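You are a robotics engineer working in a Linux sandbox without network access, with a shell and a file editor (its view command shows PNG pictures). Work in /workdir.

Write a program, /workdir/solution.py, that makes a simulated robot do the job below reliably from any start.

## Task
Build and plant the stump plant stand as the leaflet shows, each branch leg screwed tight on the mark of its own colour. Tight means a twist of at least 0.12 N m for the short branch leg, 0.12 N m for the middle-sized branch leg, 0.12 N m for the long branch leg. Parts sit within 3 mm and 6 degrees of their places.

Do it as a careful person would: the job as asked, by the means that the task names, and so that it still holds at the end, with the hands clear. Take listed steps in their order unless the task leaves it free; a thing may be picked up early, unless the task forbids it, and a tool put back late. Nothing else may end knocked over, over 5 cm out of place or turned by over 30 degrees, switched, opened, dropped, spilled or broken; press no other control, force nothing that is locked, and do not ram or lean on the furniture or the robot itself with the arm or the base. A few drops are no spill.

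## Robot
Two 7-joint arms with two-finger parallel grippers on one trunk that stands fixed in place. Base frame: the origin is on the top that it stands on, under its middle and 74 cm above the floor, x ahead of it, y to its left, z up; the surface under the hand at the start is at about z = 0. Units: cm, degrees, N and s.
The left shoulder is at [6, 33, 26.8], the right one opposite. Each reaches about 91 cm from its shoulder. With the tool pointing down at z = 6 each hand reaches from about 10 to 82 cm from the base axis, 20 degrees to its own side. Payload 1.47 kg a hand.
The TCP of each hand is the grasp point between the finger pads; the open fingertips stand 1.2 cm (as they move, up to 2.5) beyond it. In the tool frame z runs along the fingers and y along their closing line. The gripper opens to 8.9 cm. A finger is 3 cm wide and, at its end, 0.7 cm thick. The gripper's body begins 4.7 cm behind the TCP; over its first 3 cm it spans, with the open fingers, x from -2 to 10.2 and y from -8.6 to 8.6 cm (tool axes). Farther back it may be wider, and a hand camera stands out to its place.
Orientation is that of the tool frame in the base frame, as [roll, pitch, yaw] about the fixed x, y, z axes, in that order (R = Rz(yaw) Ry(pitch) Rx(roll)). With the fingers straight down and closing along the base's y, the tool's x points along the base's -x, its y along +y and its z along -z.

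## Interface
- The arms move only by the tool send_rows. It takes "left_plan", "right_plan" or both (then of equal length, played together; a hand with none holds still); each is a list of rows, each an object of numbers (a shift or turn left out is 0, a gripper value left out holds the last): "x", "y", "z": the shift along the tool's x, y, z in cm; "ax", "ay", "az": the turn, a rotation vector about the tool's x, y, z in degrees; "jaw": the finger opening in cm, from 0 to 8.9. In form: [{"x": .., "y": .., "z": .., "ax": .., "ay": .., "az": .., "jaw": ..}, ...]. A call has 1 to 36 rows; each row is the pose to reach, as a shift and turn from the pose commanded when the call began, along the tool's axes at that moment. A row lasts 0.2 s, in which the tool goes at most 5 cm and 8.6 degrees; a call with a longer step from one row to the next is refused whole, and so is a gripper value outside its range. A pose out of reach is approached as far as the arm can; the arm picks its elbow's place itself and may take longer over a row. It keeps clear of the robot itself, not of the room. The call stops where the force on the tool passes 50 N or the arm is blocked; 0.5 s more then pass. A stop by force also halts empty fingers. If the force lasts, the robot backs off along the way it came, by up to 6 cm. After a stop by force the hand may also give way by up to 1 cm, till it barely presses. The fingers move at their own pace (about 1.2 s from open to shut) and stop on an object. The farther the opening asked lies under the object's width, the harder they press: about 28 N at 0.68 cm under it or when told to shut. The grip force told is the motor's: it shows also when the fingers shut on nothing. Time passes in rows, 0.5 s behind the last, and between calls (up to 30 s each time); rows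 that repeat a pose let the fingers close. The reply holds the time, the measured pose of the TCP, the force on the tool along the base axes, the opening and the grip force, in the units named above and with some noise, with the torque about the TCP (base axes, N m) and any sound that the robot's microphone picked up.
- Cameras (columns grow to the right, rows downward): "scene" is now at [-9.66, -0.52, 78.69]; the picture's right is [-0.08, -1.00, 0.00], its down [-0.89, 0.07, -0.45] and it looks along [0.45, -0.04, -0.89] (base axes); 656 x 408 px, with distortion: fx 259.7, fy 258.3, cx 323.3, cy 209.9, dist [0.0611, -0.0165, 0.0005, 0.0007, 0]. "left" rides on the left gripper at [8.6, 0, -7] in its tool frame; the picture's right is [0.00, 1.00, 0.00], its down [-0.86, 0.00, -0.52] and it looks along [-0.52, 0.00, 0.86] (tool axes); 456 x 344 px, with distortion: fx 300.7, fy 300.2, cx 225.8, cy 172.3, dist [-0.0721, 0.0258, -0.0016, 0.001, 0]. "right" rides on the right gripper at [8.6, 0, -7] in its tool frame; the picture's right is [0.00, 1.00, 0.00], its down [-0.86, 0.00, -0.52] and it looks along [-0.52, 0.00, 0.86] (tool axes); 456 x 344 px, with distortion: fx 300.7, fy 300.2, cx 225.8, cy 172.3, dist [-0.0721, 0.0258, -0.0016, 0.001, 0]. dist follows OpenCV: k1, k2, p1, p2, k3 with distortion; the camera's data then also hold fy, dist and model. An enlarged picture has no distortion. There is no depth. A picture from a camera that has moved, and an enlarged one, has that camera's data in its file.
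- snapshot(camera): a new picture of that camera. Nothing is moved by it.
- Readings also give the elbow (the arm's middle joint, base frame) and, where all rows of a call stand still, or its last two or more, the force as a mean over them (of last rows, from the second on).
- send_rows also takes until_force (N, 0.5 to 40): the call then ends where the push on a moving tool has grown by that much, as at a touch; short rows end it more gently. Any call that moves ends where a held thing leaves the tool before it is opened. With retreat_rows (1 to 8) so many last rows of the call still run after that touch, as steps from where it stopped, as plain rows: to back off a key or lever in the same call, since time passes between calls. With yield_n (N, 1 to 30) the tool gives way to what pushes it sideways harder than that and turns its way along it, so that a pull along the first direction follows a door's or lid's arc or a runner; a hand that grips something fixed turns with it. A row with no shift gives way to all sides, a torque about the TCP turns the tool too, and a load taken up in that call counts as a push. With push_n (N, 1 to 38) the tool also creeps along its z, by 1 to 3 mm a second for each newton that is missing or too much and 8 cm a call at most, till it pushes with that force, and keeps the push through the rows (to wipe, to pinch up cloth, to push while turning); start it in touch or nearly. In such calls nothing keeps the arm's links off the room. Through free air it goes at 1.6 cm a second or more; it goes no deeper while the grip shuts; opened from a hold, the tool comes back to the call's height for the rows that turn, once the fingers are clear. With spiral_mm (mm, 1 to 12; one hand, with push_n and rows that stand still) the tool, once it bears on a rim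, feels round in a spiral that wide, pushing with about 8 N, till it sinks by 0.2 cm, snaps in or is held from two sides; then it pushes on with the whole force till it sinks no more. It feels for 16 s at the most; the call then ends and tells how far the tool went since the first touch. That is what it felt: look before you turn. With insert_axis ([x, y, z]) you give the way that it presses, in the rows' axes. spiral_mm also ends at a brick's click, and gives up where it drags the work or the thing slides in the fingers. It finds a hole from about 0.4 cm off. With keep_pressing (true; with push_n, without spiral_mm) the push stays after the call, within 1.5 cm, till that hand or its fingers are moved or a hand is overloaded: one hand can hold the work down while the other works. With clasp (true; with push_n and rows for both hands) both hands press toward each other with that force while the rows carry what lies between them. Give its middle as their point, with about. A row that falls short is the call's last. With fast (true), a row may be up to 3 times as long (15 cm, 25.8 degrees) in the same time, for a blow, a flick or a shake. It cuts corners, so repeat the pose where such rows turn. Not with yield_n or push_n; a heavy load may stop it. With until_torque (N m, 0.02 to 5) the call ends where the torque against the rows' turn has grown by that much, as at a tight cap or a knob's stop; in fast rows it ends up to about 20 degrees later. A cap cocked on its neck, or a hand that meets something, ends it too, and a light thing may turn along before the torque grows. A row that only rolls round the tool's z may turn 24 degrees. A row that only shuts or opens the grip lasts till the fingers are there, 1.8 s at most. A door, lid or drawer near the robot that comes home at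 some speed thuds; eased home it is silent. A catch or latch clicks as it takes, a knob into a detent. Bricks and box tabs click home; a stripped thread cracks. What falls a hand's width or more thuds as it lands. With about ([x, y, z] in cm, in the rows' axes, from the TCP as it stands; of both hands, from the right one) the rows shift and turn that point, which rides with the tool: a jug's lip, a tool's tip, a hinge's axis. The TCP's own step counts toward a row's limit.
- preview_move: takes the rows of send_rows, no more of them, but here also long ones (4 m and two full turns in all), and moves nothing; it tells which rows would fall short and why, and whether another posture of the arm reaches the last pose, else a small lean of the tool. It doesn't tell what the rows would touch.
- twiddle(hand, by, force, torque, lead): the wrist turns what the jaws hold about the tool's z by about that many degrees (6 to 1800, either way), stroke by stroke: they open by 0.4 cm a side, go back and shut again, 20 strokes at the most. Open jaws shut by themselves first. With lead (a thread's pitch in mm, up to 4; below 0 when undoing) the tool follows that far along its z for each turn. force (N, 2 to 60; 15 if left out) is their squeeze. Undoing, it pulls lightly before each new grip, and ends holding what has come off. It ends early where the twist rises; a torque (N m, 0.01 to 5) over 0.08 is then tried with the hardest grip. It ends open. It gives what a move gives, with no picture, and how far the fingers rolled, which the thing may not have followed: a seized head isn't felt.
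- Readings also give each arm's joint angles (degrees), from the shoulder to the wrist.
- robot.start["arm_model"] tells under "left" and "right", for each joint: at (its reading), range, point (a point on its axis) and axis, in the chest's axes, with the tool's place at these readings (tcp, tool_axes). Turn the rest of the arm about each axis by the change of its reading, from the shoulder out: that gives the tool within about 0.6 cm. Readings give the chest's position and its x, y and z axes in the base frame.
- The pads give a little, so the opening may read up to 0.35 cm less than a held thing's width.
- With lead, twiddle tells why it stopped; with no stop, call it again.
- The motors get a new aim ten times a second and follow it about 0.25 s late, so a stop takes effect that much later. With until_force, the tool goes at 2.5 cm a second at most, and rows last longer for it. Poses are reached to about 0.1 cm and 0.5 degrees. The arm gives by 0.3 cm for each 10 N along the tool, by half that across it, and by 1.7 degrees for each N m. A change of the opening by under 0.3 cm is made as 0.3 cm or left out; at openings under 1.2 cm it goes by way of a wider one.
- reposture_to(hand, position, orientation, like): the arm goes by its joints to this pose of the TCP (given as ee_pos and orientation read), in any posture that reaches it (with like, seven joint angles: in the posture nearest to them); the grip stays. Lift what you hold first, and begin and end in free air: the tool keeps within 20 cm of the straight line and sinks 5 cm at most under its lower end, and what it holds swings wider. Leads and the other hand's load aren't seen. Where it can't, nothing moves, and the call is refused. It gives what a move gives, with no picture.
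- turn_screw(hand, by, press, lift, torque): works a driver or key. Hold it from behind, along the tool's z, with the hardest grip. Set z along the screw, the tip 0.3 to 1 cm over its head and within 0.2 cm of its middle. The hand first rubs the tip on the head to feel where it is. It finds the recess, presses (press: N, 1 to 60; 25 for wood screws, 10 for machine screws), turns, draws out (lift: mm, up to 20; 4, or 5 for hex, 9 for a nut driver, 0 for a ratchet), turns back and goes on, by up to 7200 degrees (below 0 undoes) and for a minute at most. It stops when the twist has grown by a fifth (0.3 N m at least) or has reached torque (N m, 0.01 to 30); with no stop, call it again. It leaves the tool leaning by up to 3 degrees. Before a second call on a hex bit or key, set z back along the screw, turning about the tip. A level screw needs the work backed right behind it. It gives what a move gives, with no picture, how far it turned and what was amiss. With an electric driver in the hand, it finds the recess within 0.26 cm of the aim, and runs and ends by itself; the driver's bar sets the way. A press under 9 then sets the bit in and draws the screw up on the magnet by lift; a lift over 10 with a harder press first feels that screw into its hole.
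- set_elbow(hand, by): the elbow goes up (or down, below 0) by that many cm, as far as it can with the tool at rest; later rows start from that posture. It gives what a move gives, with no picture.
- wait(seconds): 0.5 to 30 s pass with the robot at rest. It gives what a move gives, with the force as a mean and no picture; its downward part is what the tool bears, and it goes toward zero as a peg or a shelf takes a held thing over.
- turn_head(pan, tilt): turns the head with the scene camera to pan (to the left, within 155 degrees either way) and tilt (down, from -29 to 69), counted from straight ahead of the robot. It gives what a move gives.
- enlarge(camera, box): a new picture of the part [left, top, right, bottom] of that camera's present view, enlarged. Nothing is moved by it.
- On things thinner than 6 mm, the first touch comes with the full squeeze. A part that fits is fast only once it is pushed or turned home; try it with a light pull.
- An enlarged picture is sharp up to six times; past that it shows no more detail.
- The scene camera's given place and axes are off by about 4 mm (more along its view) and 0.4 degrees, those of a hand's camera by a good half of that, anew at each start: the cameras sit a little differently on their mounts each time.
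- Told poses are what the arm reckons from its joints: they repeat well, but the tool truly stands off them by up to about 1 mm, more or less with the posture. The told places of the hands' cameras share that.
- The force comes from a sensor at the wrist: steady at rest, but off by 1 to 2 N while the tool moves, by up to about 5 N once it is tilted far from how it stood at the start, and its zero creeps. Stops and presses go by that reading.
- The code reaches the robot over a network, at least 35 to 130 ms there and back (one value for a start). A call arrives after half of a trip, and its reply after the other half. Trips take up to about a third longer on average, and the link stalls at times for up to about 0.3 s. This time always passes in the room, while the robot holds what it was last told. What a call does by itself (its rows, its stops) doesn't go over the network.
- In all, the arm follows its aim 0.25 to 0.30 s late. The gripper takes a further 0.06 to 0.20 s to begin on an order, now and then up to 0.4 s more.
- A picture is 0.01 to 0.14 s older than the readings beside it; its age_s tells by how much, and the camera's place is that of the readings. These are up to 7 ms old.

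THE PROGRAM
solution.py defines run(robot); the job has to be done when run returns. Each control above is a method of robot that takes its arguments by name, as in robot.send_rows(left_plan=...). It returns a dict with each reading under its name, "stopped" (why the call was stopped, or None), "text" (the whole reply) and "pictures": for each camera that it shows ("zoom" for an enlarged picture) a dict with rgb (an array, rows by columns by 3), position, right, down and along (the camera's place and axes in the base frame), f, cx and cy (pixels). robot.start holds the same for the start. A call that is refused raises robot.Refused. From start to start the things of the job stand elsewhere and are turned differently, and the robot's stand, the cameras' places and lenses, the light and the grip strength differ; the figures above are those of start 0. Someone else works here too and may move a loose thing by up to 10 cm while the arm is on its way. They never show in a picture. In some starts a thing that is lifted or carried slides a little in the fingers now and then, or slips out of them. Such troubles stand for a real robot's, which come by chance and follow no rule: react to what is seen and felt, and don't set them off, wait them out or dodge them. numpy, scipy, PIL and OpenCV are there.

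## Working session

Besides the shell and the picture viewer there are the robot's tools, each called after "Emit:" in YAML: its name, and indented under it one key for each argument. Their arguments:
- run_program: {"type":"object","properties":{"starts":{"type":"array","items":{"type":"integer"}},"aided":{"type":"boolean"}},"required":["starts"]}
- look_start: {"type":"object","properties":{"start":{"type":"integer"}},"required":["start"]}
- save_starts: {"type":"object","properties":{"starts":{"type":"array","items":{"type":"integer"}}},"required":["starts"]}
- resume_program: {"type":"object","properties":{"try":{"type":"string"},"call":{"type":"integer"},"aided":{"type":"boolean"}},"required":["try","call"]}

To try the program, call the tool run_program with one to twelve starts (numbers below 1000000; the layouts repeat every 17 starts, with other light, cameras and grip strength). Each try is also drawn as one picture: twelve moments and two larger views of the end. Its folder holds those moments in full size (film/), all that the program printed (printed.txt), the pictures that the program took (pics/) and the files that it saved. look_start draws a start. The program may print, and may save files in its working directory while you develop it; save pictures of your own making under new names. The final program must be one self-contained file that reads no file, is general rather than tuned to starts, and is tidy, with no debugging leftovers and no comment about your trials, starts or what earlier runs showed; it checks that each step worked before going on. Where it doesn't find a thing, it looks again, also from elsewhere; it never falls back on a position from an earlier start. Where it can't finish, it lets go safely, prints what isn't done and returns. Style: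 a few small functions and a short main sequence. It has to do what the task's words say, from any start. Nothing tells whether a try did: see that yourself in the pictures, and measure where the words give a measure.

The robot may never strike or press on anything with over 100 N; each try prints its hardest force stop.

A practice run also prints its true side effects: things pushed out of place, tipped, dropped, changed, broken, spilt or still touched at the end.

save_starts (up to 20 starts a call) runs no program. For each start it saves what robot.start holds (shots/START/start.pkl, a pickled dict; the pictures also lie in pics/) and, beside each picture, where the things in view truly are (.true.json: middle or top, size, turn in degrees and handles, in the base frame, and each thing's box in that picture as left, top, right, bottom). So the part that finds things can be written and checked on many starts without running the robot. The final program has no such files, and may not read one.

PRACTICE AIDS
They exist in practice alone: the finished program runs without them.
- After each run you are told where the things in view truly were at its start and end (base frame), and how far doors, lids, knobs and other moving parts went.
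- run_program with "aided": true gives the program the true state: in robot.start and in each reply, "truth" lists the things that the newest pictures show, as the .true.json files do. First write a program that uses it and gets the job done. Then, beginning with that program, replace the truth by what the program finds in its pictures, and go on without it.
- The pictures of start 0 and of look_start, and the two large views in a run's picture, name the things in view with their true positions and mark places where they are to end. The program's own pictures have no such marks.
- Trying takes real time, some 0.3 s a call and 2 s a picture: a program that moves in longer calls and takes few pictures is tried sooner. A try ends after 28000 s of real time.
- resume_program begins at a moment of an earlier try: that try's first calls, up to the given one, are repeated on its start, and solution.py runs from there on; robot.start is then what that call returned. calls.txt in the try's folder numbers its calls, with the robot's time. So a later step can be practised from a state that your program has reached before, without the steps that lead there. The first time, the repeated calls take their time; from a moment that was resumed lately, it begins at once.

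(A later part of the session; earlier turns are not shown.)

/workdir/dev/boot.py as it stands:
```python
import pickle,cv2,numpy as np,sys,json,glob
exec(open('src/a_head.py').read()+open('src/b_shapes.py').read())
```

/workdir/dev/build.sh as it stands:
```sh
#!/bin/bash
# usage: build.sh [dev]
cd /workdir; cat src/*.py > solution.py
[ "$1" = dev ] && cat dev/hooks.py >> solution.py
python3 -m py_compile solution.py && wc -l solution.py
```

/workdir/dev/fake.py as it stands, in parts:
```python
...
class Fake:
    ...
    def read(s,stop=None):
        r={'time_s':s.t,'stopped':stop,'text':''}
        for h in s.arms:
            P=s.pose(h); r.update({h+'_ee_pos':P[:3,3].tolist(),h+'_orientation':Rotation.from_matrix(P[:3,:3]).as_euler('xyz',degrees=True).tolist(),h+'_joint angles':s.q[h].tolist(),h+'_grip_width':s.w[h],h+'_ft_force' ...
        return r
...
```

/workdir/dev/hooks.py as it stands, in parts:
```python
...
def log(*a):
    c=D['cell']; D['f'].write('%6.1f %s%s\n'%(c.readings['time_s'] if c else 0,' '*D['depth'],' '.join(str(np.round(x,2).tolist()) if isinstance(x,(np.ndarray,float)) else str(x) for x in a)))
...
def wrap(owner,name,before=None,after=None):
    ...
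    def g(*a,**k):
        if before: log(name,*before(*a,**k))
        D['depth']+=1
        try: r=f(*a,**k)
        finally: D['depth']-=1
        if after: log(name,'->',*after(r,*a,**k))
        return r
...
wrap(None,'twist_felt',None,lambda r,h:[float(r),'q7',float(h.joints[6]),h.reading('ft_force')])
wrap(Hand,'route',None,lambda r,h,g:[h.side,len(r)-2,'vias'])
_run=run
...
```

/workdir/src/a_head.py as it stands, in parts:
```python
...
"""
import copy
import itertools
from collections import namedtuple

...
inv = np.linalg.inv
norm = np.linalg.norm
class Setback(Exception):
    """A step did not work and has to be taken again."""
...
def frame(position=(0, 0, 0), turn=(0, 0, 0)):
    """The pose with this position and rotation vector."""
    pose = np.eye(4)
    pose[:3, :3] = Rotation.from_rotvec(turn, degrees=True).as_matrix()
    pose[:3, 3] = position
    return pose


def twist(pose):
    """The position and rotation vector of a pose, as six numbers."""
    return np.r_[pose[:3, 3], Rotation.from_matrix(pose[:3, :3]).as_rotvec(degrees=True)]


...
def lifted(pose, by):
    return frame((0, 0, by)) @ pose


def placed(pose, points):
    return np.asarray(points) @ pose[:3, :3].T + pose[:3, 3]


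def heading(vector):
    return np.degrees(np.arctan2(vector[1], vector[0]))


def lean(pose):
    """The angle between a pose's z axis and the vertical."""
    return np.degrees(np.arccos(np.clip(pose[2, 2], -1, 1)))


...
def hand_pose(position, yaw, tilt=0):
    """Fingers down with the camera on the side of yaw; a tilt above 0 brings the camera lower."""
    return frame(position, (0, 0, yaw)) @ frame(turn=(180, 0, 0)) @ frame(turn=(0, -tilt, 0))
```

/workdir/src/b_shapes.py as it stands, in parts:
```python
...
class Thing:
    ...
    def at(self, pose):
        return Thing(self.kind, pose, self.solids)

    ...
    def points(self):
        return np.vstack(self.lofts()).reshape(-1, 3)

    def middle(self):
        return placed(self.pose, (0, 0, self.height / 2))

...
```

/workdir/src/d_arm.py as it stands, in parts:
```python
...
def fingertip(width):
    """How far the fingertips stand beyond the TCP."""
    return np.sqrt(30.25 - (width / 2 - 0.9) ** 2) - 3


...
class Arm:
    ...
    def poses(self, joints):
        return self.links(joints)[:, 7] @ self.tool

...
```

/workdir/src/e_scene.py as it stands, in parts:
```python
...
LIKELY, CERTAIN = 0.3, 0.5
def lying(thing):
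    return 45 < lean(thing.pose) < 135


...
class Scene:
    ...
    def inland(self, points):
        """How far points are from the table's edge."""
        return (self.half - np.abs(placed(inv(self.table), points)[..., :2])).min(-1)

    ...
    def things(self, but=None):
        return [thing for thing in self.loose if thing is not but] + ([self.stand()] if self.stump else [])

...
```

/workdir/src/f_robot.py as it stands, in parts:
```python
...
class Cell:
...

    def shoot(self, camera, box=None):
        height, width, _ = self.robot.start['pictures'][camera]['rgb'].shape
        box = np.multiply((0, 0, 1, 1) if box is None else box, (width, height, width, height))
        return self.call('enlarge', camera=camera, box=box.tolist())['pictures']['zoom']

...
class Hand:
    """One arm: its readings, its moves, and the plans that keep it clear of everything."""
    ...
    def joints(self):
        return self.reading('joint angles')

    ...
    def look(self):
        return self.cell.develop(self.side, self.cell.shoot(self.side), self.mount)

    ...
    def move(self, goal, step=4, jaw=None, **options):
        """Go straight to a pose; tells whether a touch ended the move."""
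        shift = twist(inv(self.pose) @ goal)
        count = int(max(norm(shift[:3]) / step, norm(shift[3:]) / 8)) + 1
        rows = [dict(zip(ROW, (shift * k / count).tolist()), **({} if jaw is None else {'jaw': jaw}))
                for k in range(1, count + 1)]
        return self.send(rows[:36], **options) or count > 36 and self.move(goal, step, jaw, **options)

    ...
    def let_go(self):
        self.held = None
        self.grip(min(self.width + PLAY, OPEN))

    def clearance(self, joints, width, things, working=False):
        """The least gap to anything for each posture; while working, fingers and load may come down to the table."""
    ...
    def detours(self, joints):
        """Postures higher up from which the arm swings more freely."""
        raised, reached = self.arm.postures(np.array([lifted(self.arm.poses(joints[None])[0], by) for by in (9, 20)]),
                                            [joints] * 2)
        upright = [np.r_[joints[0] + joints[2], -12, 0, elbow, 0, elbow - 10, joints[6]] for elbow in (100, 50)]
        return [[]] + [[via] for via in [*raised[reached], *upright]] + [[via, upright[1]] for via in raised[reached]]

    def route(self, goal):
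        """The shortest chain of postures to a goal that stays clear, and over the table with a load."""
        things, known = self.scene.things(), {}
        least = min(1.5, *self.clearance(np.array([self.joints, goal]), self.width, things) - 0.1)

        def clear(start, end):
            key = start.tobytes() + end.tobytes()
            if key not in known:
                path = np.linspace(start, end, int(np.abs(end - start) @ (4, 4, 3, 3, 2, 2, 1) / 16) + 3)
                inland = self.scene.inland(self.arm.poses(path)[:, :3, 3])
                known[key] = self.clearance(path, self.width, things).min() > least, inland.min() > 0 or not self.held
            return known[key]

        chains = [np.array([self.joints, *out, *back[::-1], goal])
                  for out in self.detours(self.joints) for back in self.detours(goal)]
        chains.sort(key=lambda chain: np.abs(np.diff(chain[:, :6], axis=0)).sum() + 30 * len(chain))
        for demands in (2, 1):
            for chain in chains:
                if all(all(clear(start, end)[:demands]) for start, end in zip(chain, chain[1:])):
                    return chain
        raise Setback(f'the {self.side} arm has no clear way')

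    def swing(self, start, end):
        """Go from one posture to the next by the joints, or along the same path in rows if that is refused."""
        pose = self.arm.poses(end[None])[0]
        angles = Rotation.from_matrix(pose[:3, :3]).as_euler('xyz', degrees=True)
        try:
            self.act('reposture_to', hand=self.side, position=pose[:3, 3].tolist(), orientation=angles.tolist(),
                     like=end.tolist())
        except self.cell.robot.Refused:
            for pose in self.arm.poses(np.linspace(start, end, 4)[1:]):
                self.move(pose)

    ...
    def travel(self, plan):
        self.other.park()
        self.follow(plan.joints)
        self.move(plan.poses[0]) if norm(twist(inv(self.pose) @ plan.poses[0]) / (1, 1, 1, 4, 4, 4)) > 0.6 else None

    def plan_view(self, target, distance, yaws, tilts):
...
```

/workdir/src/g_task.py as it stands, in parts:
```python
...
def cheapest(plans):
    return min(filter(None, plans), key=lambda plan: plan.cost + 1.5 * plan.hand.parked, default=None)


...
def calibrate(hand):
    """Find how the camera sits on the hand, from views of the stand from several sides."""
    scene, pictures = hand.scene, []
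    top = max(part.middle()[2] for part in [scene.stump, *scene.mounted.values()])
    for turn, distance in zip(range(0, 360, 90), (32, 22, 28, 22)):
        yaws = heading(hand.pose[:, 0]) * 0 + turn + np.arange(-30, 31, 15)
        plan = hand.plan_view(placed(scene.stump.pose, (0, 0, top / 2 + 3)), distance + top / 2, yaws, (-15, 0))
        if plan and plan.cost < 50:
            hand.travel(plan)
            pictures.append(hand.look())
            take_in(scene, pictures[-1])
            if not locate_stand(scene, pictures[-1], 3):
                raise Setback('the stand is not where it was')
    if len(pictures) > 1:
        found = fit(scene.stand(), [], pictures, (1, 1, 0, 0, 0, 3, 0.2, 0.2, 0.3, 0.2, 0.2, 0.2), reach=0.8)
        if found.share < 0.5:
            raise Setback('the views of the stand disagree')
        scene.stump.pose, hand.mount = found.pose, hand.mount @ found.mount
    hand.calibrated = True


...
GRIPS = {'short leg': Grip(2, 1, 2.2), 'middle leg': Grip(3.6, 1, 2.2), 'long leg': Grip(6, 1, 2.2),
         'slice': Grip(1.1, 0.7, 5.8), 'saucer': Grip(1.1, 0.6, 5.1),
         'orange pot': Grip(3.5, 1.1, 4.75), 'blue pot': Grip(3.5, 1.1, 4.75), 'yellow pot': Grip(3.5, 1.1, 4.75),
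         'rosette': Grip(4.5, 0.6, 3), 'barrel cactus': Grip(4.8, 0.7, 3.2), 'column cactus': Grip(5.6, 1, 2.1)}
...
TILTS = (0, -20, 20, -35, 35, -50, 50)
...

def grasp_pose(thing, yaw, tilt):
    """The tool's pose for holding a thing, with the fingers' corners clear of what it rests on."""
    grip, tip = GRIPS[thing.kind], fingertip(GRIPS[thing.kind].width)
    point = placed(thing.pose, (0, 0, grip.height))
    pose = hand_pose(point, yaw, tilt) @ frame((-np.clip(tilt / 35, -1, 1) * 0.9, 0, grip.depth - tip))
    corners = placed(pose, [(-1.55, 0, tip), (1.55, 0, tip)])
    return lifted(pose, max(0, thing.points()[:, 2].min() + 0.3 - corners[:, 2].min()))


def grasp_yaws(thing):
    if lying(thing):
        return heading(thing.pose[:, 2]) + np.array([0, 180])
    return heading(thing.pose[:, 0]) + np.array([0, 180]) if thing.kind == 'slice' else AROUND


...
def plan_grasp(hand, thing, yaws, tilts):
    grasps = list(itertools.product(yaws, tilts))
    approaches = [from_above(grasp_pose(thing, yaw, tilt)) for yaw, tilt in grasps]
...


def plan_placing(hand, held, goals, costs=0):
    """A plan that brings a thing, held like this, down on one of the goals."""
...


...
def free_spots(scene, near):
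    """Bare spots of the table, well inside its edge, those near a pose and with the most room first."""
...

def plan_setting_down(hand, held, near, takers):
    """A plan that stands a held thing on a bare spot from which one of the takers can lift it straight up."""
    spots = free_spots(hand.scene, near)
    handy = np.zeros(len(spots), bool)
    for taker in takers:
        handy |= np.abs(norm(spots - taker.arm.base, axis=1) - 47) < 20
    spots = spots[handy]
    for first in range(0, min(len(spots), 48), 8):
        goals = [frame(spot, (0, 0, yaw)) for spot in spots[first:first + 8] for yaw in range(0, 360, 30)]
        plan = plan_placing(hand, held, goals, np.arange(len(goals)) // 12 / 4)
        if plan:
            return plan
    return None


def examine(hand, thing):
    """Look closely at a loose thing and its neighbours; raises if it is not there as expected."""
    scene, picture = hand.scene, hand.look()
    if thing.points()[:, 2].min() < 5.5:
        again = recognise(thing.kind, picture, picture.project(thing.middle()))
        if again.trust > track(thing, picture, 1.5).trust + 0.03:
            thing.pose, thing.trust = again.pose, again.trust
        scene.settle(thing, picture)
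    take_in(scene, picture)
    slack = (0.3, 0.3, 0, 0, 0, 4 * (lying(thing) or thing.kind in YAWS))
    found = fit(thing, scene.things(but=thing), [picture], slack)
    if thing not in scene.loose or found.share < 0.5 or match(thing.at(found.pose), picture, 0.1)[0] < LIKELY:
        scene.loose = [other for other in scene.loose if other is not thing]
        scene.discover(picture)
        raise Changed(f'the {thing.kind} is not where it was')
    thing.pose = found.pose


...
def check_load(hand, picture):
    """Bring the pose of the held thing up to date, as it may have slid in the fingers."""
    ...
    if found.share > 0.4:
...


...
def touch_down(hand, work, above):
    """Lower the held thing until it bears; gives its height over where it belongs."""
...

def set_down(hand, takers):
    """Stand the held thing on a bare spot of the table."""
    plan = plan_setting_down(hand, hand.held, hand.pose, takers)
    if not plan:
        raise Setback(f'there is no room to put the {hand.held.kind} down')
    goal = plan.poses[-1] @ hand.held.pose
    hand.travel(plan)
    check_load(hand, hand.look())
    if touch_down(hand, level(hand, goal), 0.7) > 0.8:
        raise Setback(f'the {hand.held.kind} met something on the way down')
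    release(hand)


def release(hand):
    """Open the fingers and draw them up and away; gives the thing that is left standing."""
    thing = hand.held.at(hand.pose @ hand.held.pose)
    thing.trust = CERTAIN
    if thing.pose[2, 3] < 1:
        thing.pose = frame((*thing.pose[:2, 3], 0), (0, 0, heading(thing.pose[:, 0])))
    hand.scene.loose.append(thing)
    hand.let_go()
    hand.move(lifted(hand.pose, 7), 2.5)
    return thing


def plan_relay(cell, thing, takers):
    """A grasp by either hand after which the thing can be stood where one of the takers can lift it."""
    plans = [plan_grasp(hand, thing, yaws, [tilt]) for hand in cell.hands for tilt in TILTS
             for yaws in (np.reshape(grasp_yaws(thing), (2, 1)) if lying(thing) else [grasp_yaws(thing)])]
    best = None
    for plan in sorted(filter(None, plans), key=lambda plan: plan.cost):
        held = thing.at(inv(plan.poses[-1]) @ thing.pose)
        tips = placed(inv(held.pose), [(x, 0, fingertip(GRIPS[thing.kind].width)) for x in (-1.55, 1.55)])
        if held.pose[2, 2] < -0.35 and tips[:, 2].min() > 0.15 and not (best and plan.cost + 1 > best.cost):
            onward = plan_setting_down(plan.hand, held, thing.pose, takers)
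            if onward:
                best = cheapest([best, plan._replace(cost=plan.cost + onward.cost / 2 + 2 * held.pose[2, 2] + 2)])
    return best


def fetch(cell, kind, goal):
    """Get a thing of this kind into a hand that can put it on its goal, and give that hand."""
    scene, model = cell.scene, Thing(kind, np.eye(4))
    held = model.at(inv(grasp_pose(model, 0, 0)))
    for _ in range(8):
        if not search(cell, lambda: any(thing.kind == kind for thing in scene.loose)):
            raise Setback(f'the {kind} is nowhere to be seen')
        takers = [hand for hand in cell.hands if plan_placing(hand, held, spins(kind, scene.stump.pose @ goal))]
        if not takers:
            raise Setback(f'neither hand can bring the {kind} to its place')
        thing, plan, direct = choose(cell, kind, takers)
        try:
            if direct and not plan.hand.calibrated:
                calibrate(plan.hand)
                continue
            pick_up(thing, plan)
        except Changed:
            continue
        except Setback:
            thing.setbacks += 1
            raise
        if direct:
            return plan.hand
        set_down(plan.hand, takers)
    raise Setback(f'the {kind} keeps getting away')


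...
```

```bash
cd /workdir && python3 - <<'E'
import re
p='src/g_task.py'; s=open(p).read()
old=s[s.index('def grasp_pose'):s.index('def grasp_yaws')]
new='''def grasp_pose(thing, yaw, tilt):
    """The tool's pose for holding a thing, with the fingers' corners clear of what it lies on and of its foot."""
    grip, tip = GRIPS[thing.kind], fingertip(GRIPS[thing.kind].width)
    point = placed(thing.pose, (0, 0, grip.height))
    pose = hand_pose(point, yaw, tilt) @ frame((-np.clip(tilt / 35, -1, 1) * 0.9, 0, grip.depth - tip))
    for up in (np.array([0, 0, 1]), thing.pose[:3, 2]):
        corners = placed(pose, [(-1.55, 0, tip), (1.55, 0, tip)])
        pose = frame(up * max(0, (thing.points() @ up).min() + 0.3 - (corners @ up).min())) @ pose
    return pose


'''
s=s.replace(old,new)
old=s[s.index('def plan_setting_down'):s.index('def examine')]
new='''def plan_setting_down(hand, held, near, takers, posture=np.eye(4)):
    """A plan that puts a held thing on a bare spot, in a posture, where one of the takers can reach it well."""
    spots = free_spots(hand.scene, near)
    handy = np.zeros(len(spots), bool)
    for taker in takers:
        handy |= np.abs(norm(spots - taker.arm.base, axis=1) - 49) < 18
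    spots = spots[handy]
    for first in range(0, min(len(spots), 48), 8):
        goals = [frame(spot, (0, 0, yaw)) @ posture for spot in spots[first:first + 8] for yaw in range(0, 360, 30)]
        plan = plan_placing(hand, held, goals, np.arange(len(goals)) // 12 / 4)
        if plan:
            return plan
    return None


'''
s=s.replace(old,new)
old=s[s.index('def set_down'):s.index('def fetch')]
new='''def set_down(hand, takers):
    """Stand the held thing on a bare spot of the table or, if the grasp does not allow that, lay it there."""
    now = hand.held.at(hand.pose @ hand.held.pose)
    laid = frame(-now.middle() * (1, 1, 0) - (0, 0, now.points()[:, 2].min())) @ now.pose
    plan = (plan_setting_down(hand, hand.held, hand.pose, takers)
            or plan_setting_down(hand, hand.held, hand.pose, takers, laid))
    if not plan:
        raise Setback(f'there is no room to put the {hand.held.kind} down')
    goal = plan.poses[-1] @ hand.held.pose
    hand.travel(plan)
    check_load(hand, hand.look())
    if touch_down(hand, goal @ inv(hand.held.pose), 0.7) > 0.8:
        raise Setback(f'the {hand.held.kind} met something on the way down')
    release(hand)


def release(hand):
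    """Open the fingers and draw them up and away; gives the thing that is left behind."""
    thing = hand.held.at(hand.pose @ hand.held.pose)
    thing.trust = CERTAIN
    if thing.pose[2, 3] < 1 and lean(thing.pose) < 20:
        thing.pose = frame((*thing.pose[:2, 3], 0), (0, 0, heading(thing.pose[:, 0])))
    hand.scene.loose.append(thing)
    hand.let_go()
    hand.move(lifted(hand.pose, 7), 2.5)
    return thing


def plan_relay(cell, thing, takers):
    """A grasp by either hand, if possible one after which the thing can be stood where a taker can lift it."""
    plans = [plan_grasp(hand, thing, yaws, [tilt]) for hand in cell.hands for tilt in TILTS
             for yaws in (np.reshape(grasp_yaws(thing), (2, 1)) if lying(thing) else [grasp_yaws(thing)])]
    plans, best = sorted(filter(None, plans), key=lambda plan: plan.cost), None
    for plan in plans:
        held = thing.at(inv(plan.poses[-1]) @ thing.pose)
        if held.pose[2, 2] < -0.3 and not (best and plan.cost + 1 > best.cost):
            onward = plan_setting_down(plan.hand, held, thing.pose, takers)
            if onward:
                best = cheapest([best, plan._replace(cost=plan.cost + onward.cost / 2 + 2 * held.pose[2, 2] + 2)])
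    return best or cheapest(plans)


'''
s=s.replace(old,new)
open(p,'w').write(s)
E
dev/build.sh dev; time timeout 550 python3 dev/fake.py 5; grep -v "look\|route\|twist_felt\|wrist_room" /tmp/fake/5/log.txt | cut -c1-220 | head -90
```

```text
1623 solution.py
== 5
61 Setback: the right arm has no clear way.
63 Setback: the right arm has no clear way.
65 Setback: the right arm has no clear way.
66 Setback: the right arm has no clear way.
67 Setback: the right arm has no clear way.
68 Setback: the right arm has no clear way.
68 Setback: the right arm has no clear way.
69 Setback: the right arm has no clear way.
70 Setback: the right arm has no clear way.
71 Setback: the right arm has no clear way.
72 Setback: the right arm has no clear way.
72 Setback: the right arm has no clear way.
73 Setback: the right arm has no clear way.
74 Setback: the right arm has no clear way.
75 Setback: the right arm has no clear way.
76 Setback: the right arm has no clear way.
76 Setback: the right arm has no clear way.
77 Setback: the right arm has no clear way.
78 Setback: the right arm has no clear way.
79 Setback: the right arm has no clear way.
80 Setback: the right arm has no clear way.
80 Setback: the right arm has no clear way.
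81 Setback: the right arm has no clear way.
82 Setback: the right arm has no clear way.
83 Setback: the right arm has no clear way.
87 Not done: ('red', 0, False)
real 34 cpu 36
hits []
  14.8 survey -> slice 0.83 [23, 23] | slice 0.83 [35, 5] | strip 0.48 [46, 18] | slice 0.80 [35, 19] | orange pot 0.88 [55, -42] | yellow pot 0.91 [44, -23] | rosette 0.81 [42, -15] | barrel cactus 0.81 [4, 11] | column
  19.2 peer -> missing ['blue pot']
  28.0 peer -> missing ['blue pot']
  34.6 peer -> missing ['blue pot']
  43.4 peer -> missing ['blue pot']
  43.4 pick_up short leg right cost 8.09 tilt 20 [73.0, 41.0, -1.0, 81.0, -23.0, 56.0, -87.0]
  52.2  examine -> short leg 0.79 [32.52, 27.11, 1.15] err [-0.08, 0.01, 0.05] lean 90/90 dyaw -0.2
  61.8 pick_up -> w 2.2 held [-1.76, 0.0, 2.79]
  61.8 set_down right
  61.8 ## Setback: the right arm has no clear way.
  63.4 set_down right
  63.4 ## Setback: the right arm has no clear way.
  65.0 set_down right
  65.0 ## Setback: the right arm has no clear way.
  66.4 set_down right
  66.4 ## Setback: the right arm has no clear way.
  67.2 set_down right
  67.2 ## Setback: the right arm has no clear way.
  68.0 set_down right
  68.0 ## Setback: the right arm has no clear way.
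  68.8 set_down right
  68.8 ## Setback: the right arm has no clear way.
  69.6 set_down right
  69.6 ## Setback: the right arm has no clear way.
  70.4 set_down right
  70.4 ## Setback: the right arm has no clear way.
  71.2 set_down right
  71.2 ## Setback: the right arm has no clear way.
  72.0 set_down right
  72.0 ## Setback: the right arm has no clear way.
  72.8 set_down right
  72.8 ## Setback: the right arm has no clear way.
  73.6 set_down right
  73.6 ## Setback: the right arm has no clear way.
  74.4 set_down right
  74.4 ## Setback: the right arm has no clear way.
  75.2 set_down right
  75.2 ## Setback: the right arm has no clear way.
  76.0 set_down right
  76.0 ## Setback: the right arm has no clear way.
  76.8 set_down right
  76.8 ## Setback: the right arm has no clear way.
  77.6 set_down right
  77.6 ## Setback: the right arm has no clear way.
  78.4 set_down right
  78.4 ## Setback: the right arm has no clear way.
  79.2 set_down right
  79.2 ## Setback: the right arm has no clear way.
  80.0 set_down right
  80.0 ## Setback: the right arm has no clear way.
  80.8 set_down right
  80.8 ## Setback: the right arm has no clear way.
  81.6 set_down right
  81.6 ## Setback: the right arm has no clear way.
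  82.4 set_down right
  82.4 ## Setback: the right arm has no clear way.
  83.2 set_down right
  83.2 ## Setback: the right arm has no clear way.
  87.6 ## Not done: ('red', 0, False)
real	0m34.125s
user	0m36.014s
sys	0m0.572s
```

```bash
cd /workdir && python3 - <<'E'
p='dev/hooks.py'; s=open(p).read()
s=s.replace("wrap(Hand,'route',None,lambda r,h,g:[h.side,len(r)-2,'vias'])","""_rt=Hand.route
def _r(h,g):
    try: r=_rt(h,g)
    except Setback:
        log('NOROUTE',h.side,h.joints.round(),g.round(),h.arm.poses(g[None])[0][:3,3],h.clearance(np.array([h.joints,g]),h.width,h.scene.things()),h.clearance(np.linspace(h.joints,g,12),h.width,h.scene.things())); raise
    log('route',h.side,len(r)-2,'vias',g.round()); return r
Hand.route=_r""")
open(p,'w').write(s)
E
dev/build.sh dev; time timeout 550 python3 dev/fake.py 5 | head -3; grep NOROUTE /tmp/fake/5/log.txt | head -4
```

```text
1629 solution.py
== 5
61 Setback: the right arm has no clear way.
63 Setback: the right arm has no clear way.
  61.8  NOROUTE right [73.0, 41.0, -1.0, 81.0, -23.0, 57.0, -87.0] [80.0, 48.0, -7.0, 88.0, -107.0, 42.0, 137.0] [35.65, 34.96, 9.61] [4.0, 2.38] [4.0, 4.0, 4.0, 4.0, 2.84, 1.86, 1.21, 0.96, 1.15, 1.39, 1.68, 2.38]
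  63.4  NOROUTE right [74.0, 37.0, -1.0, 77.0, -21.0, 65.0, -90.0] [80.0, 48.0, -7.0, 88.0, -107.0, 42.0, 137.0] [35.65, 34.96, 9.61] [4.0, 2.38] [4.0, 4.0, 4.0, 4.0, 4.0, 2.79, 1.48, 0.7, 0.58, 1.15, 1.55, 2.38]
  65.0  NOROUTE right [74.0, 35.0, -1.0, 68.0, -20.0, 74.0, -93.0] [80.0, 48.0, -7.0, 88.0, -107.0, 42.0, 137.0] [35.65, 34.96, 9.61] [4.0, 2.38] [4.0, 4.0, 4.0, 4.0, 4.0, 4.0, 2.54, 0.97, 0.26, 0.61, 1.38, 2.38]
  66.4  NOROUTE right [74.0, 36.0, -1.0, 57.0, -19.0, 84.0, -97.0] [80.0, 48.0, -7.0, 88.0, -107.0, 42.0, 137.0] [35.65, 34.96, 9.61] [4.0, 2.38] [4.0, 4.0, 4.0, 4.0, 4.0, 4.0, 3.96, 1.61, 0.21, 0.19, 1.2, 2.38]
real	0m33.168s
user	0m35.051s
sys	0m0.484s
```

```bash
cd /workdir && python3 - <<'E'
p='src/f_robot.py'; s=open(p).read()
old=s[s.index('    def route(self, goal):'):s.index('    def swing(')]
new='''    def route(self, goal):
        """A short chain of postures to a goal that stays well clear, and over the table with a load; else the clearest."""
        things = self.scene.things()
        ends = self.clearance(np.array([self.joints, goal]), self.width, things).min() - 0.1

        @functools.cache
        def gap(start, end):
            path = np.linspace(start, end, int(np.abs(np.subtract(end, start)) @ (4, 4, 3, 3, 2, 2, 1) / 16) + 3)
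            offshore = self.held and self.scene.inland(self.arm.poses(path)[:, :3, 3]).min() < 0
            return min(self.clearance(path, self.width, things).min(), 0.5 if offshore else 1.5, ends)

        def least_gap(chain):
            return min(gap(tuple(start), tuple(end)) for start, end in zip(chain, chain[1:]))

        vias = np.random.default_rng(0).normal((self.joints + goal) / 2, (25, 20, 25, 25, 40, 30, 70), (60, 7))
        chains = [np.array([self.joints, *out, *back[::-1], goal])
                  for out in self.detours(self.joints) for back in self.detours(goal)]
        chains.sort(key=lambda chain: np.abs(np.diff(chain[:, :6], axis=0)).sum() + 30 * len(chain))
        chains += [np.array([self.joints, via, goal]) for via in vias.clip(self.arm.low, self.arm.high)]
        best = next((chain for chain in chains if least_gap(chain) >= min(1.5, ends)), None)
        best = max(chains, key=least_gap) if best is None else best
        if least_gap(best) < min(0.2, ends):
            raise Setback(f'the {self.side} arm has no clear way')
        return best

'''
s=s.replace(old,new)
s=s.replace("""        self.move(plan.poses[0]) if norm(twist(inv(self.pose) @ plan.poses[0]) / (1, 1, 1, 4, 4, 4)) > 0.6 else None
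""","""        if norm(twist(inv(self.pose) @ plan.poses[0]) / (1, 1, 1, 4, 4, 4)) > 0.6:
            self.move(plan.poses[0])
""")
s=s.replace("""        height, width, _ = self.robot.start['pictures'][camera]['rgb'].shape
        box = np.multiply((0, 0, 1, 1) if box is None else box, (width, height, width, height))
""","""        \"\"\"An undistorted picture of a part of the camera's view, given in fractions of its sides.\"\"\"
        height, width, _ = self.robot.start['pictures'][camera]['rgb'].shape
        box = np.multiply(box, (width, height, width, height))
""").replace("def shoot(self, camera, box=None):","def shoot(self, camera, box=(0, 0, 1, 1)):")
open(p,'w').write(s)
p='src/a_head.py'; s=open(p).read()
s=s.replace("import copy\n","import copy\nimport functools\n"); open(p,'w').write(s)
p='src/g_task.py'; s=open(p).read()
s=s.replace("""    for first in range(0, min(len(spots), 48), 8):
        goals = [frame(spot, (0, 0, yaw)) @ posture for spot in spots[first:first + 8] for yaw in range(0, 360, 30)]
        plan = plan_placing(hand, held, goals, np.arange(len(goals)) // 12 / 4)
""","""    for first in range(0, min(len(spots), 60), 20):
        goals = [frame(spot, (0, 0, yaw)) @ posture for spot in spots[first:first + 20] for yaw in range(0, 360, 40)]
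        plan = plan_placing(hand, held, goals, np.arange(len(goals)) // 9 / 12)
""")
s=s.replace("yaws = heading(hand.pose[:, 0]) * 0 + turn + np.arange(-30, 31, 15)","yaws = turn + np.arange(-30, 31, 15)")
open(p,'w').write(s)
E
dev/build.sh dev; time timeout 550 python3 dev/fake.py 5 | head; grep -v "look\|route\|twist_felt\|wrist_room" /tmp/fake/5/log.txt | cut -c1-200 | head -90
```

```text
1635 solution.py
== 5
833 Done.
real 70 cpu 83
hits []
  14.8 survey -> slice 0.83 [23, 23] | slice 0.83 [35, 5] | strip 0.48 [46, 18] | slice 0.80 [35, 19] | orange pot 0.88 [55, -42] | yellow pot 0.91 [44, -23] | rosette 0.81 [42, -15] | barrel cactus 0
  19.2 peer -> missing ['blue pot']
  28.0 peer -> missing ['blue pot']
  34.6 peer -> missing ['blue pot']
  43.4 peer -> missing ['blue pot']
  43.4 pick_up short leg right cost 7.91 tilt 20 [73.0, 41.0, -1.0, 81.0, -23.0, 56.0, -87.0]
  52.2  examine -> short leg 0.79 [32.52, 27.11, 1.15] err [-0.08, 0.01, 0.05] lean 90/90 dyaw -0.2
  61.8 pick_up -> w 2.2 held [-1.76, 0.0, 2.79]
  61.8 set_down right
  66.2  load moved [0.02, -0.0, -0.01] [0.0, 0.34, -0.0] w 2.2 err [5.1, 8.45, 7.98] lean 0/90
  72.4  touch_down -> 0.11 off [-0.0, -0.0] [0.0, 0.0, 0.0]
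  75.0 set_down -> [40.0, 37.47, 2.05]
  75.0 pick_up short leg right cost 3.11 tilt -20 [65.0, 60.0, -0.0, 52.0, -2.0, 48.0, 6.0]
  81.6  examine -> short leg 0.82 [40.06, 37.52, 2.05] err [7.46, 10.42, 0.95] lean 0/90
  91.4 pick_up -> w 2.2 held [-1.2, -0.0, 3.38]
  91.4 set_down right
  95.8  load moved [0.03, -0.0, -0.05] [0.0, -0.64, -0.0] w 2.2 err [-18.27, -7.76, 8.0] lean 1/90
 102.0  touch_down -> 0.05 off [-0.0, 0.0] [0.0, 0.0, 0.0]
 104.6 set_down -> [12.04, 17.42, 2.05]
 104.6 calibrate right
 106.8  locate_stand -> True [27.31, -11.8, -93.03] err [0.01, 0.0, 0.0] lean 0/0 dyaw -0.0
 109.0  locate_stand -> True [27.31, -11.79, -92.95] err [0.01, 0.01, 0.0] lean 0/0 dyaw 0.0
 111.2  locate_stand -> True [27.3, -11.79, -92.99] err [-0.0, 0.01, 0.0] lean 0/0 dyaw 0.0
 113.4  locate_stand -> True [27.31, -11.81, -93.02] err [0.01, -0.01, 0.0] lean 0/0 dyaw -0.0
 113.4 calibrate -> [0.0, -0.01, 0.06, -0.02, -0.01, -0.01] err [0.0, 0.0, 0.0] lean 0/0 dyaw 0.0
 113.4 pick_up short leg right cost 1.28 tilt -0 [83.0, 16.0, 0.0, 118.0, 0.0, 46.0, 98.0]
 115.6  examine -> short leg 0.78 [12.07, 17.43, 2.05] err [-20.53, -9.67, 0.95] lean 0/90
 125.2 pick_up -> w 2.2 held [0.0, -0.0, 3.5]
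 125.2 mount right red 0
 127.4  load moved [0.02, -0.0, -0.02] [0.0, -0.95, -0.0] w 2.2 err [-12.47, -36.61, 12.97] lean 1/90
 127.4  locate_stand -> True [27.28, -11.8, -92.94] err [-0.02, 0.0, 0.0] lean 0/0 dyaw 0.1
 133.4  touch_down -> 0.44 off [-0.0, -0.0] [0.0, 0.0, 0.0]
 137.2  locate_stand -> True [27.27, -11.79, -93.03] err [-0.03, 0.01, 0.0] lean 0/0 dyaw -0.0
 137.2  seat off [-0.02, -0.03, 0.0] err [-10.35, -38.61, 6.35] lean 0/90
 137.2 ## The short leg sits over the red mark.
 137.2 tighten red
 139.4  locate_stand -> True [27.24, -11.77, -93.55] err [-0.06, 0.03, 0.0] lean 0/0 dyaw -0.6
 208.4 pick_up middle leg right cost 5.19 tilt 20 [74.0, 8.0, 2.0, 134.0, -33.0, 28.0, -105.0]
 210.6  examine -> middle leg 0.83 [20.97, 13.78, 1.15] err [-0.03, -0.02, 0.05] lean 90/90 dyaw 0.0
 220.4 pick_up -> w 2.2 held [-2.72, 0.0, 3.14]
 220.4 set_down right
 227.0  load moved [0.03, 0.0, 0.02] [0.0, 0.27, 0.0] w 2.2 err [-2.15, -7.35, 9.27] lean 0/90
 233.2  touch_down -> 0.07 off [-0.0, 0.0] [0.0, 0.0, 0.0]
 235.8 set_down -> [16.06, 5.43, 3.35]
 235.8 pick_up middle leg right cost 1.19 tilt -0 [75.0, -4.0, 0.0, 141.0, 0.0, 43.0, -75.0]
 240.2  examine -> middle leg 0.82 [16.02, 5.42, 3.35] err [-4.98, -8.38, 2.25] lean 0/90
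 249.8 pick_up -> w 2.2 held [-0.0, 0.0, 5.1]
 249.8 mount right yellow 0
 252.0  load moved [0.02, -0.0, -0.02] [0.0, -0.88, -0.0] w 2.2 err [9.55, -32.82, 14.27] lean 1/90
 252.0  locate_stand -> True [27.3, -11.82, -92.99] err [0.0, -0.02, 0.0] lean 0/0 dyaw 0.0
 258.0  touch_down -> 0.43 off [-0.0, -0.0] [0.0, 0.0, 0.0]
 261.8  locate_stand -> True [27.26, -11.79, -93.84] err [-0.04, 0.01, 0.0] lean 0/0 dyaw -0.8
 261.8  seat off [0.1, -0.1, 0.0] err [8.6, -30.12, 7.65] lean 0/90
 261.8 ## The middle leg sits over the yellow mark.
 261.8 tighten yellow
 264.0  locate_stand -> True [27.27, -11.78, -93.62] err [-0.03, 0.02, 0.0] lean 0/0 dyaw -0.6
 330.0 pick_up long leg right cost 1.13 tilt -0 [55.0, 52.0, 0.0, 50.0, 0.0, 77.0, -5.0]
 334.4  examine -> long leg 0.78 [45.6, 23.7, 5.85] err [0.0, 0.0, -0.05] lean 0/0
 344.0 pick_up -> w 2.2 held [0.0, -0.0, 7.5]
 344.0 mount right blue 0
 348.4  load moved [0.03, 0.0, -0.01] [-0.0, -0.5, 0.0] w 2.2 err [-17.2, -33.79, 10.76] lean 1/0
 348.4  locate_stand -> True [27.27, -11.78, -93.5] err [-0.03, 0.02, 0.0] lean 0/0 dyaw -0.5
 354.6  touch_down -> 0.42 off [-0.0, -0.0] [0.0, 0.0, 0.0]
 358.4  locate_stand -> True [27.28, -11.77, -93.39] err [-0.02, 0.03, 0.0] lean 0/0 dyaw -0.4
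 358.4  seat off [0.0, 0.08, -0.0] err [-15.61, -31.36, 4.15] lean 0/0
 358.4 ## The long leg sits over the blue mark.
 358.4 tighten blue
 360.6  locate_stand -> True [27.28, -11.78, -93.34] err [-0.02, 0.02, 0.0] lean 0/0 dyaw -0.3
 428.4 pick_up slice right cost 0.97 tilt -0 [73.0, 29.0, 0.0, 100.0, 0.0, 51.0, -122.0]
 430.6  examine -> slice 0.87 [22.91, 22.5, 1.0] err [0.01, -0.0, 0.0] lean 0/0 dyaw -0.0
 440.4 pick_up -> w 5.8 held [-0.0, -0.0, 2.52]
 440.4 mount right red 1
 444.8  load moved [-0.01, -0.0, 0.04] [0.0, 0.08, 0.0] w 5.8 err [-12.69, -19.59, 15.01] lean 0/0 dyaw 80.7
 444.8  locate_stand -> True [27.22, -11.78, -93.61] err [-0.08, 0.02, 0.0] lean 0/0 dyaw -0.6
 452.2  touch_down -> -0.04 off [-0.0, -0.0] [0.0, 0.0, 0.0]
 456.0  locate_stand -> True [27.23, -11.78, -93.3] err [-0.07, 0.02, 0.0] lean 0/0 dyaw -0.3
 456.0  seat off [-0.04, -0.01, -0.18] err [-12.56, -16.55, 8.05] lean 0/0 dyaw 80.5
 456.0 ## The slice sits over the red mark.
 456.0 pick_up slice right cost 0.96 tilt -0 [61.0, 32.0, 0.0, 96.0, 0.0, 52.0, -75.0]
 460.4  examine -> slice 0.86 [34.6, 19.0, 1.0] err [0.0, -0.0, 0.0] lean 0/0 dyaw 0.0
 470.0 pick_up -> w 5.8 held [0.0, -0.0, 2.52]
 470.0 mount right yellow 1
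 474.4  load moved [-0.01, 0.0, 0.04] [-0.0, 0.12, 0.0] w 5.8 err [-8.01, -22.7, 17.61] lean 0/0 dyaw 20.7
 474.4  locate_stand -> True [27.24, -11.8, -93.66] err [-0.06, -0.0, 0.0] lean 0/0 dyaw -0.7
 481.8  touch_down -> -0.03 off [-0.0, -0.0] [0.0, 0.0, 0.0]
 485.6  locate_stand -> True [27.25, -11.79, -93.7] err [-0.05, 0.01, 0.0] lean 0/0 dyaw -0.7
 485.6  seat off [0.01, -0.01, 0.22] err [-5.32, -21.37, 10.65] lean 0/0 dyaw 20.5
 485.6 ## The slice sits over the yellow mark.
 485.6 pick_up slice right cost 0.87 tilt -0 [53.0, 12.0, 0.0, 125.0, 0.0, 42.0, 47.0]
 487.8  examine -> slice 0.86 [34.81, 5.1, 1.0] err [0.01, -0.0, 0.0] lean 0/0 dyaw -0.2
real	1m10.885s
user	1m22.171s
sys	0m0.954s
```

Emit:
run_program:
  starts: [0,5,9]
  aided: true

```text
start 0: the program ran to its end; ended at 231 s after 258 calls; force stops 0; side effects: none; picture: runs/019_start0/film.png
truly, at the start (base frame, cm): stump foot middle [30.9, -17.6, 2.9], turned 38.0 degrees; log slice middle [13.6, 9.3, 1.0], turned 37.0 degrees; pot saucer middle [42.2, -27.9, 0.8], turned -34.0 degrees; orange thumb pot middle [65.6, -31.0, 2.1], turned 32.0 degrees; log slice middle [6.8, -10.2, 1.0], turned 103.0 degrees; pot saucer middle [50.2, -36.5, 0.8], turned -17.0 degrees; blue thumb pot middle [53.6, -28.3, 2.1], turned -59.0 degrees; barrel cactus middle [41.9, -44.9, 3.2], turned -132.0 degrees; log slice middle [21.5, -2.3, 1.0], turned 143.0 degrees; pot saucer middle [69.4, -16.1, 0.8], turned -72.0 degrees; yellow thumb pot middle [61.6, -39.6, 2.1], turned 119.0 degrees; column cactus middle [50.6, -46.3, 4.0], turned 58.0 degrees; short branch leg middle [24.6, 2.6, 1.1], turned -139.0 degrees; middle-sized branch leg middle [21.8, 14.7, 1.1], turned -20.0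 degrees; long branch leg middle [25.7, 9.7, 5.9], turned -39.0 degrees; plant stand leaflet middle [52.5, 6.3, 13.3], turned -43.0 degrees
truly, at the end (base frame, cm): stump foot middle [30.9, -17.6, 2.9], turned 38.0 degrees; log slice middle [10.4, 11.7, 1.0], turned 118.0 degrees; pot saucer middle [42.2, -27.9, 0.8], turned -34.0 degrees; orange thumb pot middle [65.6, -31.0, 2.1], turned 32.0 degrees; rosette succulent middle [28.8, -39.9, 2.9], turned -162.0 degrees; log slice middle [6.8, -10.2, 1.0], turned 103.0 degrees; pot saucer middle [50.2, -36.5, 0.8], turned -17.0 degrees; blue thumb pot middle [53.6, -28.3, 2.1], turned -59.0 degrees; barrel cactus middle [41.9, -44.9, 3.2], turned -132.0 degrees; log slice middle [21.5, -2.3, 1.0], turned 143.0 degrees; pot saucer middle [69.4, -16.1, 0.8], turned -72.0 degrees; yellow thumb pot middle [61.6, -39.6, 2.1], turned 119.0 degrees; column cactus middle [50.6, -46.3, 4.0], turned 58.0 degrees; short branch leg middle [24.6, 2.6, 1.1], turned -139.0 degrees; middle-sized branch leg middle [21.8, 14.7, 1.1], turned -20.0 degrees; long branch leg middle [27.3, 28.4, 4.7], turned -38.0 degrees
94 Setback: no hand can get at the short leg.
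102 Setback: no hand can get at the short leg.
102 Setback: no hand can get at the short leg.
102 Setback: no hand can get at the short leg.
102 Setback: no hand can get at the short leg.
102 Setback: no hand can get at the short leg.
102 Setback: no hand can get at the short leg.
102 Setback: no hand can get at the short leg.
102 Setback: no hand can get at the short leg.
102 Setback: no hand can get at the short leg.
102 Setback: no hand can get at the short leg.
102 Setback: no hand can get at the short leg.
102 Setback: no hand can get at the short leg.
102 Setback: no hand can get at the short leg.
102 Setback: no hand can get at the short leg.
102 Setback: no hand can get at the short leg.
102 Setback: no hand can get at the short leg.
102 Setback: no hand can get at the short leg.
102 Setback: no hand can get at the short leg.
102 Setback: no hand can get at the short leg.
102 Setback: no hand can get at the short leg.
102 Setback: no hand can get at the short leg.
102 Setback: no hand can get at the short leg.
102 Setback: no hand can get at the short leg.
102 Setback: no hand can get at the short leg.
102 Not done: ('red', 0, False)
real 472 cpu 147

start 5: the program ran to its end; ended at 840 s after 666 calls; force stops 0; side effects: none; picture: runs/019_start5/film.png
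truly, at the start (base frame, cm): stump foot middle [27.3, -11.8, 2.9], turned -93.0 degrees; log slice middle [34.8, 5.1, 1.0], turned 6.0 degrees; pot saucer middle [27.7, -28.9, 0.8], turned 15.0 degrees; orange thumb pot middle [54.8, -41.6, 2.1], turned 70.0 degrees; rosette succulent middle [42.4, -15.5, 2.9], turned -64.0 degrees; log slice middle [22.9, 22.5, 1.0], turned 17.0 degrees; pot saucer middle [24.8, -39.8, 0.8], turned -132.0 degrees; blue thumb pot middle [46.2, -43.4, 2.1], turned 159.0 degrees; log slice middle [34.6, 19.0, 1.0], turned -40.0 degrees; pot saucer middle [37.7, -31.0, 0.8], turned -78.0 degrees; yellow thumb pot middle [43.6, -23.0, 2.1], turned 123.0 degrees; column cactus middle [41.6, -5.2, 4.0], turned 16.0 degrees; short branch leg middle [32.6, 27.1, 1.1], turned 172.0 degrees; middle-sized branch leg middle [21.0, 13.8, 1.1], turned -154.0 degrees; long branch leg middle [45.6, 23.7, 5.9], turned -86.0 degrees; plant stand leaflet middle [61.6, -6.8, 13.3], turned -90.0 degrees
truly, at the end (base frame, cm): stump foot middle [27.3, -11.9, 2.9], turned -94.0 degrees; log slice middle [29.5, -16.4, 11.6], turned 28.0 degrees; pot saucer middle [27.7, -28.9, 0.8], turned 15.0 degrees; orange thumb pot middle [54.8, -41.6, 2.1], turned 70.0 degrees; rosette succulent middle [42.4, -15.5, 2.9], turned -64.0 degrees; log slice middle [22.3, -11.5, 9.0], turned -95.0 degrees; pot saucer middle [24.8, -39.8, 0.8], turned -132.0 degrees; blue thumb pot middle [46.2, -43.4, 2.1], turned 159.0 degrees; log slice middle [42.4, 20.0, 1.9], turned -83.0 degrees; pot saucer middle [37.7, -31.0, 0.8], turned -78.0 degrees; yellow thumb pot middle [43.6, -23.0, 2.1], turned 123.0 degrees; column cactus middle [41.6, -5.2, 4.0], turned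 16.0 degrees; long branch leg middle [30.1, -7.7, 9.7], turned -89.0 degrees
549 Setback: the slice slipped out of the fingers.
672 Setback: no hand can get at the slice.
686 Setback: no hand can get at the slice.
686 Setback: no hand can get at the slice.
686 Setback: no hand can get at the slice.
686 Setback: no hand can get at the slice.
686 Setback: no hand can get at the slice.
686 Setback: no hand can get at the slice.
686 Setback: no hand can get at the slice.
686 Setback: no hand can get at the slice.
686 Setback: no hand can get at the slice.
686 Setback: no hand can get at the slice.
686 Setback: no hand can get at the slice.
686 Setback: no hand can get at the slice.
686 Setback: no hand can get at the slice.
686 Setback: no hand can get at the slice.
686 Setback: no hand can get at the slice.
686 Setback: no hand can get at the slice.
686 Setback: no hand can get at the slice.
686 Setback: no hand can get at the slice.
686 Setback: no hand can get at the slice.
686 Setback: no hand can get at the slice.
686 Setback: no hand can get at the slice.
686 Setback: no hand can get at the slice.
686 Setback: no hand can get at the slice.
686 Not done: ('blue', 1, False)
real 1230 cpu 233

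start 9: the program ran to its end; ended at 1505 s after 1052 calls; force stops 0; side effects: ps plant0 is still touched; picture: runs/019_start9/film.png
truly, at the start (base frame, cm): stump foot middle [35.9, -20.8, 2.9], turned -53.0 degrees; log slice middle [20.0, -14.1, 1.0], turned 47.0 degrees; pot saucer middle [44.5, -37.1, 0.8], turned -53.0 degrees; orange thumb pot middle [55.2, -13.2, 2.1], turned -145.0 degrees; rosette succulent middle [52.5, -33.5, 2.9], turned -11.0 degrees; log slice middle [10.3, -8.5, 1.0], turned 85.0 degrees; pot saucer middle [47.8, -9.0, 0.8], turned 86.0 degrees; blue thumb pot middle [78.6, -24.8, 2.1], turned -22.0 degrees; barrel cactus middle [53.5, -41.9, 3.2], turned 54.0 degrees; log slice middle [39.4, 27.9, 1.0], turned 159.0 degrees; pot saucer middle [68.9, -33.6, 0.8], turned -34.0 degrees; yellow thumb pot middle [57.5, -25.5, 2.1], turned -172.0 degrees; column cactus middle [59.8, -39.1, 4.0], turned -129.0 degrees; short branch leg middle [11.6, 2.2, 1.1], turned -20.0 degrees; middle-sized branch leg middle [17.8, 8.7, 1.1], turned -119.0 degrees; long branch leg middle [33.2, 5.8, 5.9], turned -46.0 degrees
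truly, at the end (base frame, cm): stump foot middle [35.7, -20.8, 2.9], turned -54.0 degrees; log slice middle [31.7, -23.7, 9.0], turned -55.0 degrees; pot saucer middle [40.4, -22.8, 13.0], turned -16.0 degrees; orange thumb pot middle [31.8, -23.7, 12.2], turned -108.0 degrees; rosette succulent middle [12.9, -29.8, 120.3], turned -138.0 degrees; log slice middle [35.2, -15.8, 14.2], turned -173.0 degrees; pot saucer middle [31.8, -23.8, 10.4], turned 62.0 degrees; blue thumb pot middle [40.4, -22.8, 14.8], turned -45.0 degrees; barrel cactus middle [53.5, -41.9, 3.2], turned 54.0 degrees; log slice middle [40.3, -22.8, 11.6], turned 67.0 degrees; pot saucer middle [35.3, -15.8, 15.6], turned 78.0 degrees; yellow thumb pot middle [35.4, -15.9, 17.4], turned -151.0 degrees; column cactus middle [59.8, -39.1, 4.0], turned -129.0 degrees; middle-sized branch leg middle [40.3, -22.8, 8.4], turned -35.0 degrees; long branch leg middle [35.2, -15.8, 9.7], turned -70.0 degrees
588 Setback: the slice slipped out of the fingers.
880 Setback: the fingers missed the rosette.
908 Setback: the fingers missed the rosette.
935 Setback: the fingers missed the rosette.
960 Setback: the fingers missed the rosette.
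988 Setback: the fingers missed the rosette.
1015 Setback: the fingers missed the rosette.
1042 Setback: the fingers missed the rosette.
1069 Setback: the fingers missed the rosette.
1096 Setback: the fingers missed the rosette.
1123 Setback: the fingers missed the rosette.
1150 Setback: the fingers missed the rosette.
1178 Setback: the fingers missed the rosette.
1206 Setback: the fingers missed the rosette.
1234 Setback: the fingers missed the rosette.
1261 Setback: the fingers missed the rosette.
1287 Setback: the fingers missed the rosette.
1315 Setback: the fingers missed the rosette.
1343 Setback: the fingers missed the rosette.
1368 Setback: the fingers missed the rosette.
1395 Setback: the fingers missed the rosette.
1421 Setback: the fingers missed the rosette.
1448 Setback: the fingers missed the rosette.
1472 Setback: the fingers missed the rosette.
1499 Setback: the fingers missed the rosette.
1505 Not done: ('red', 4, False)
real 1759 cpu 188
```

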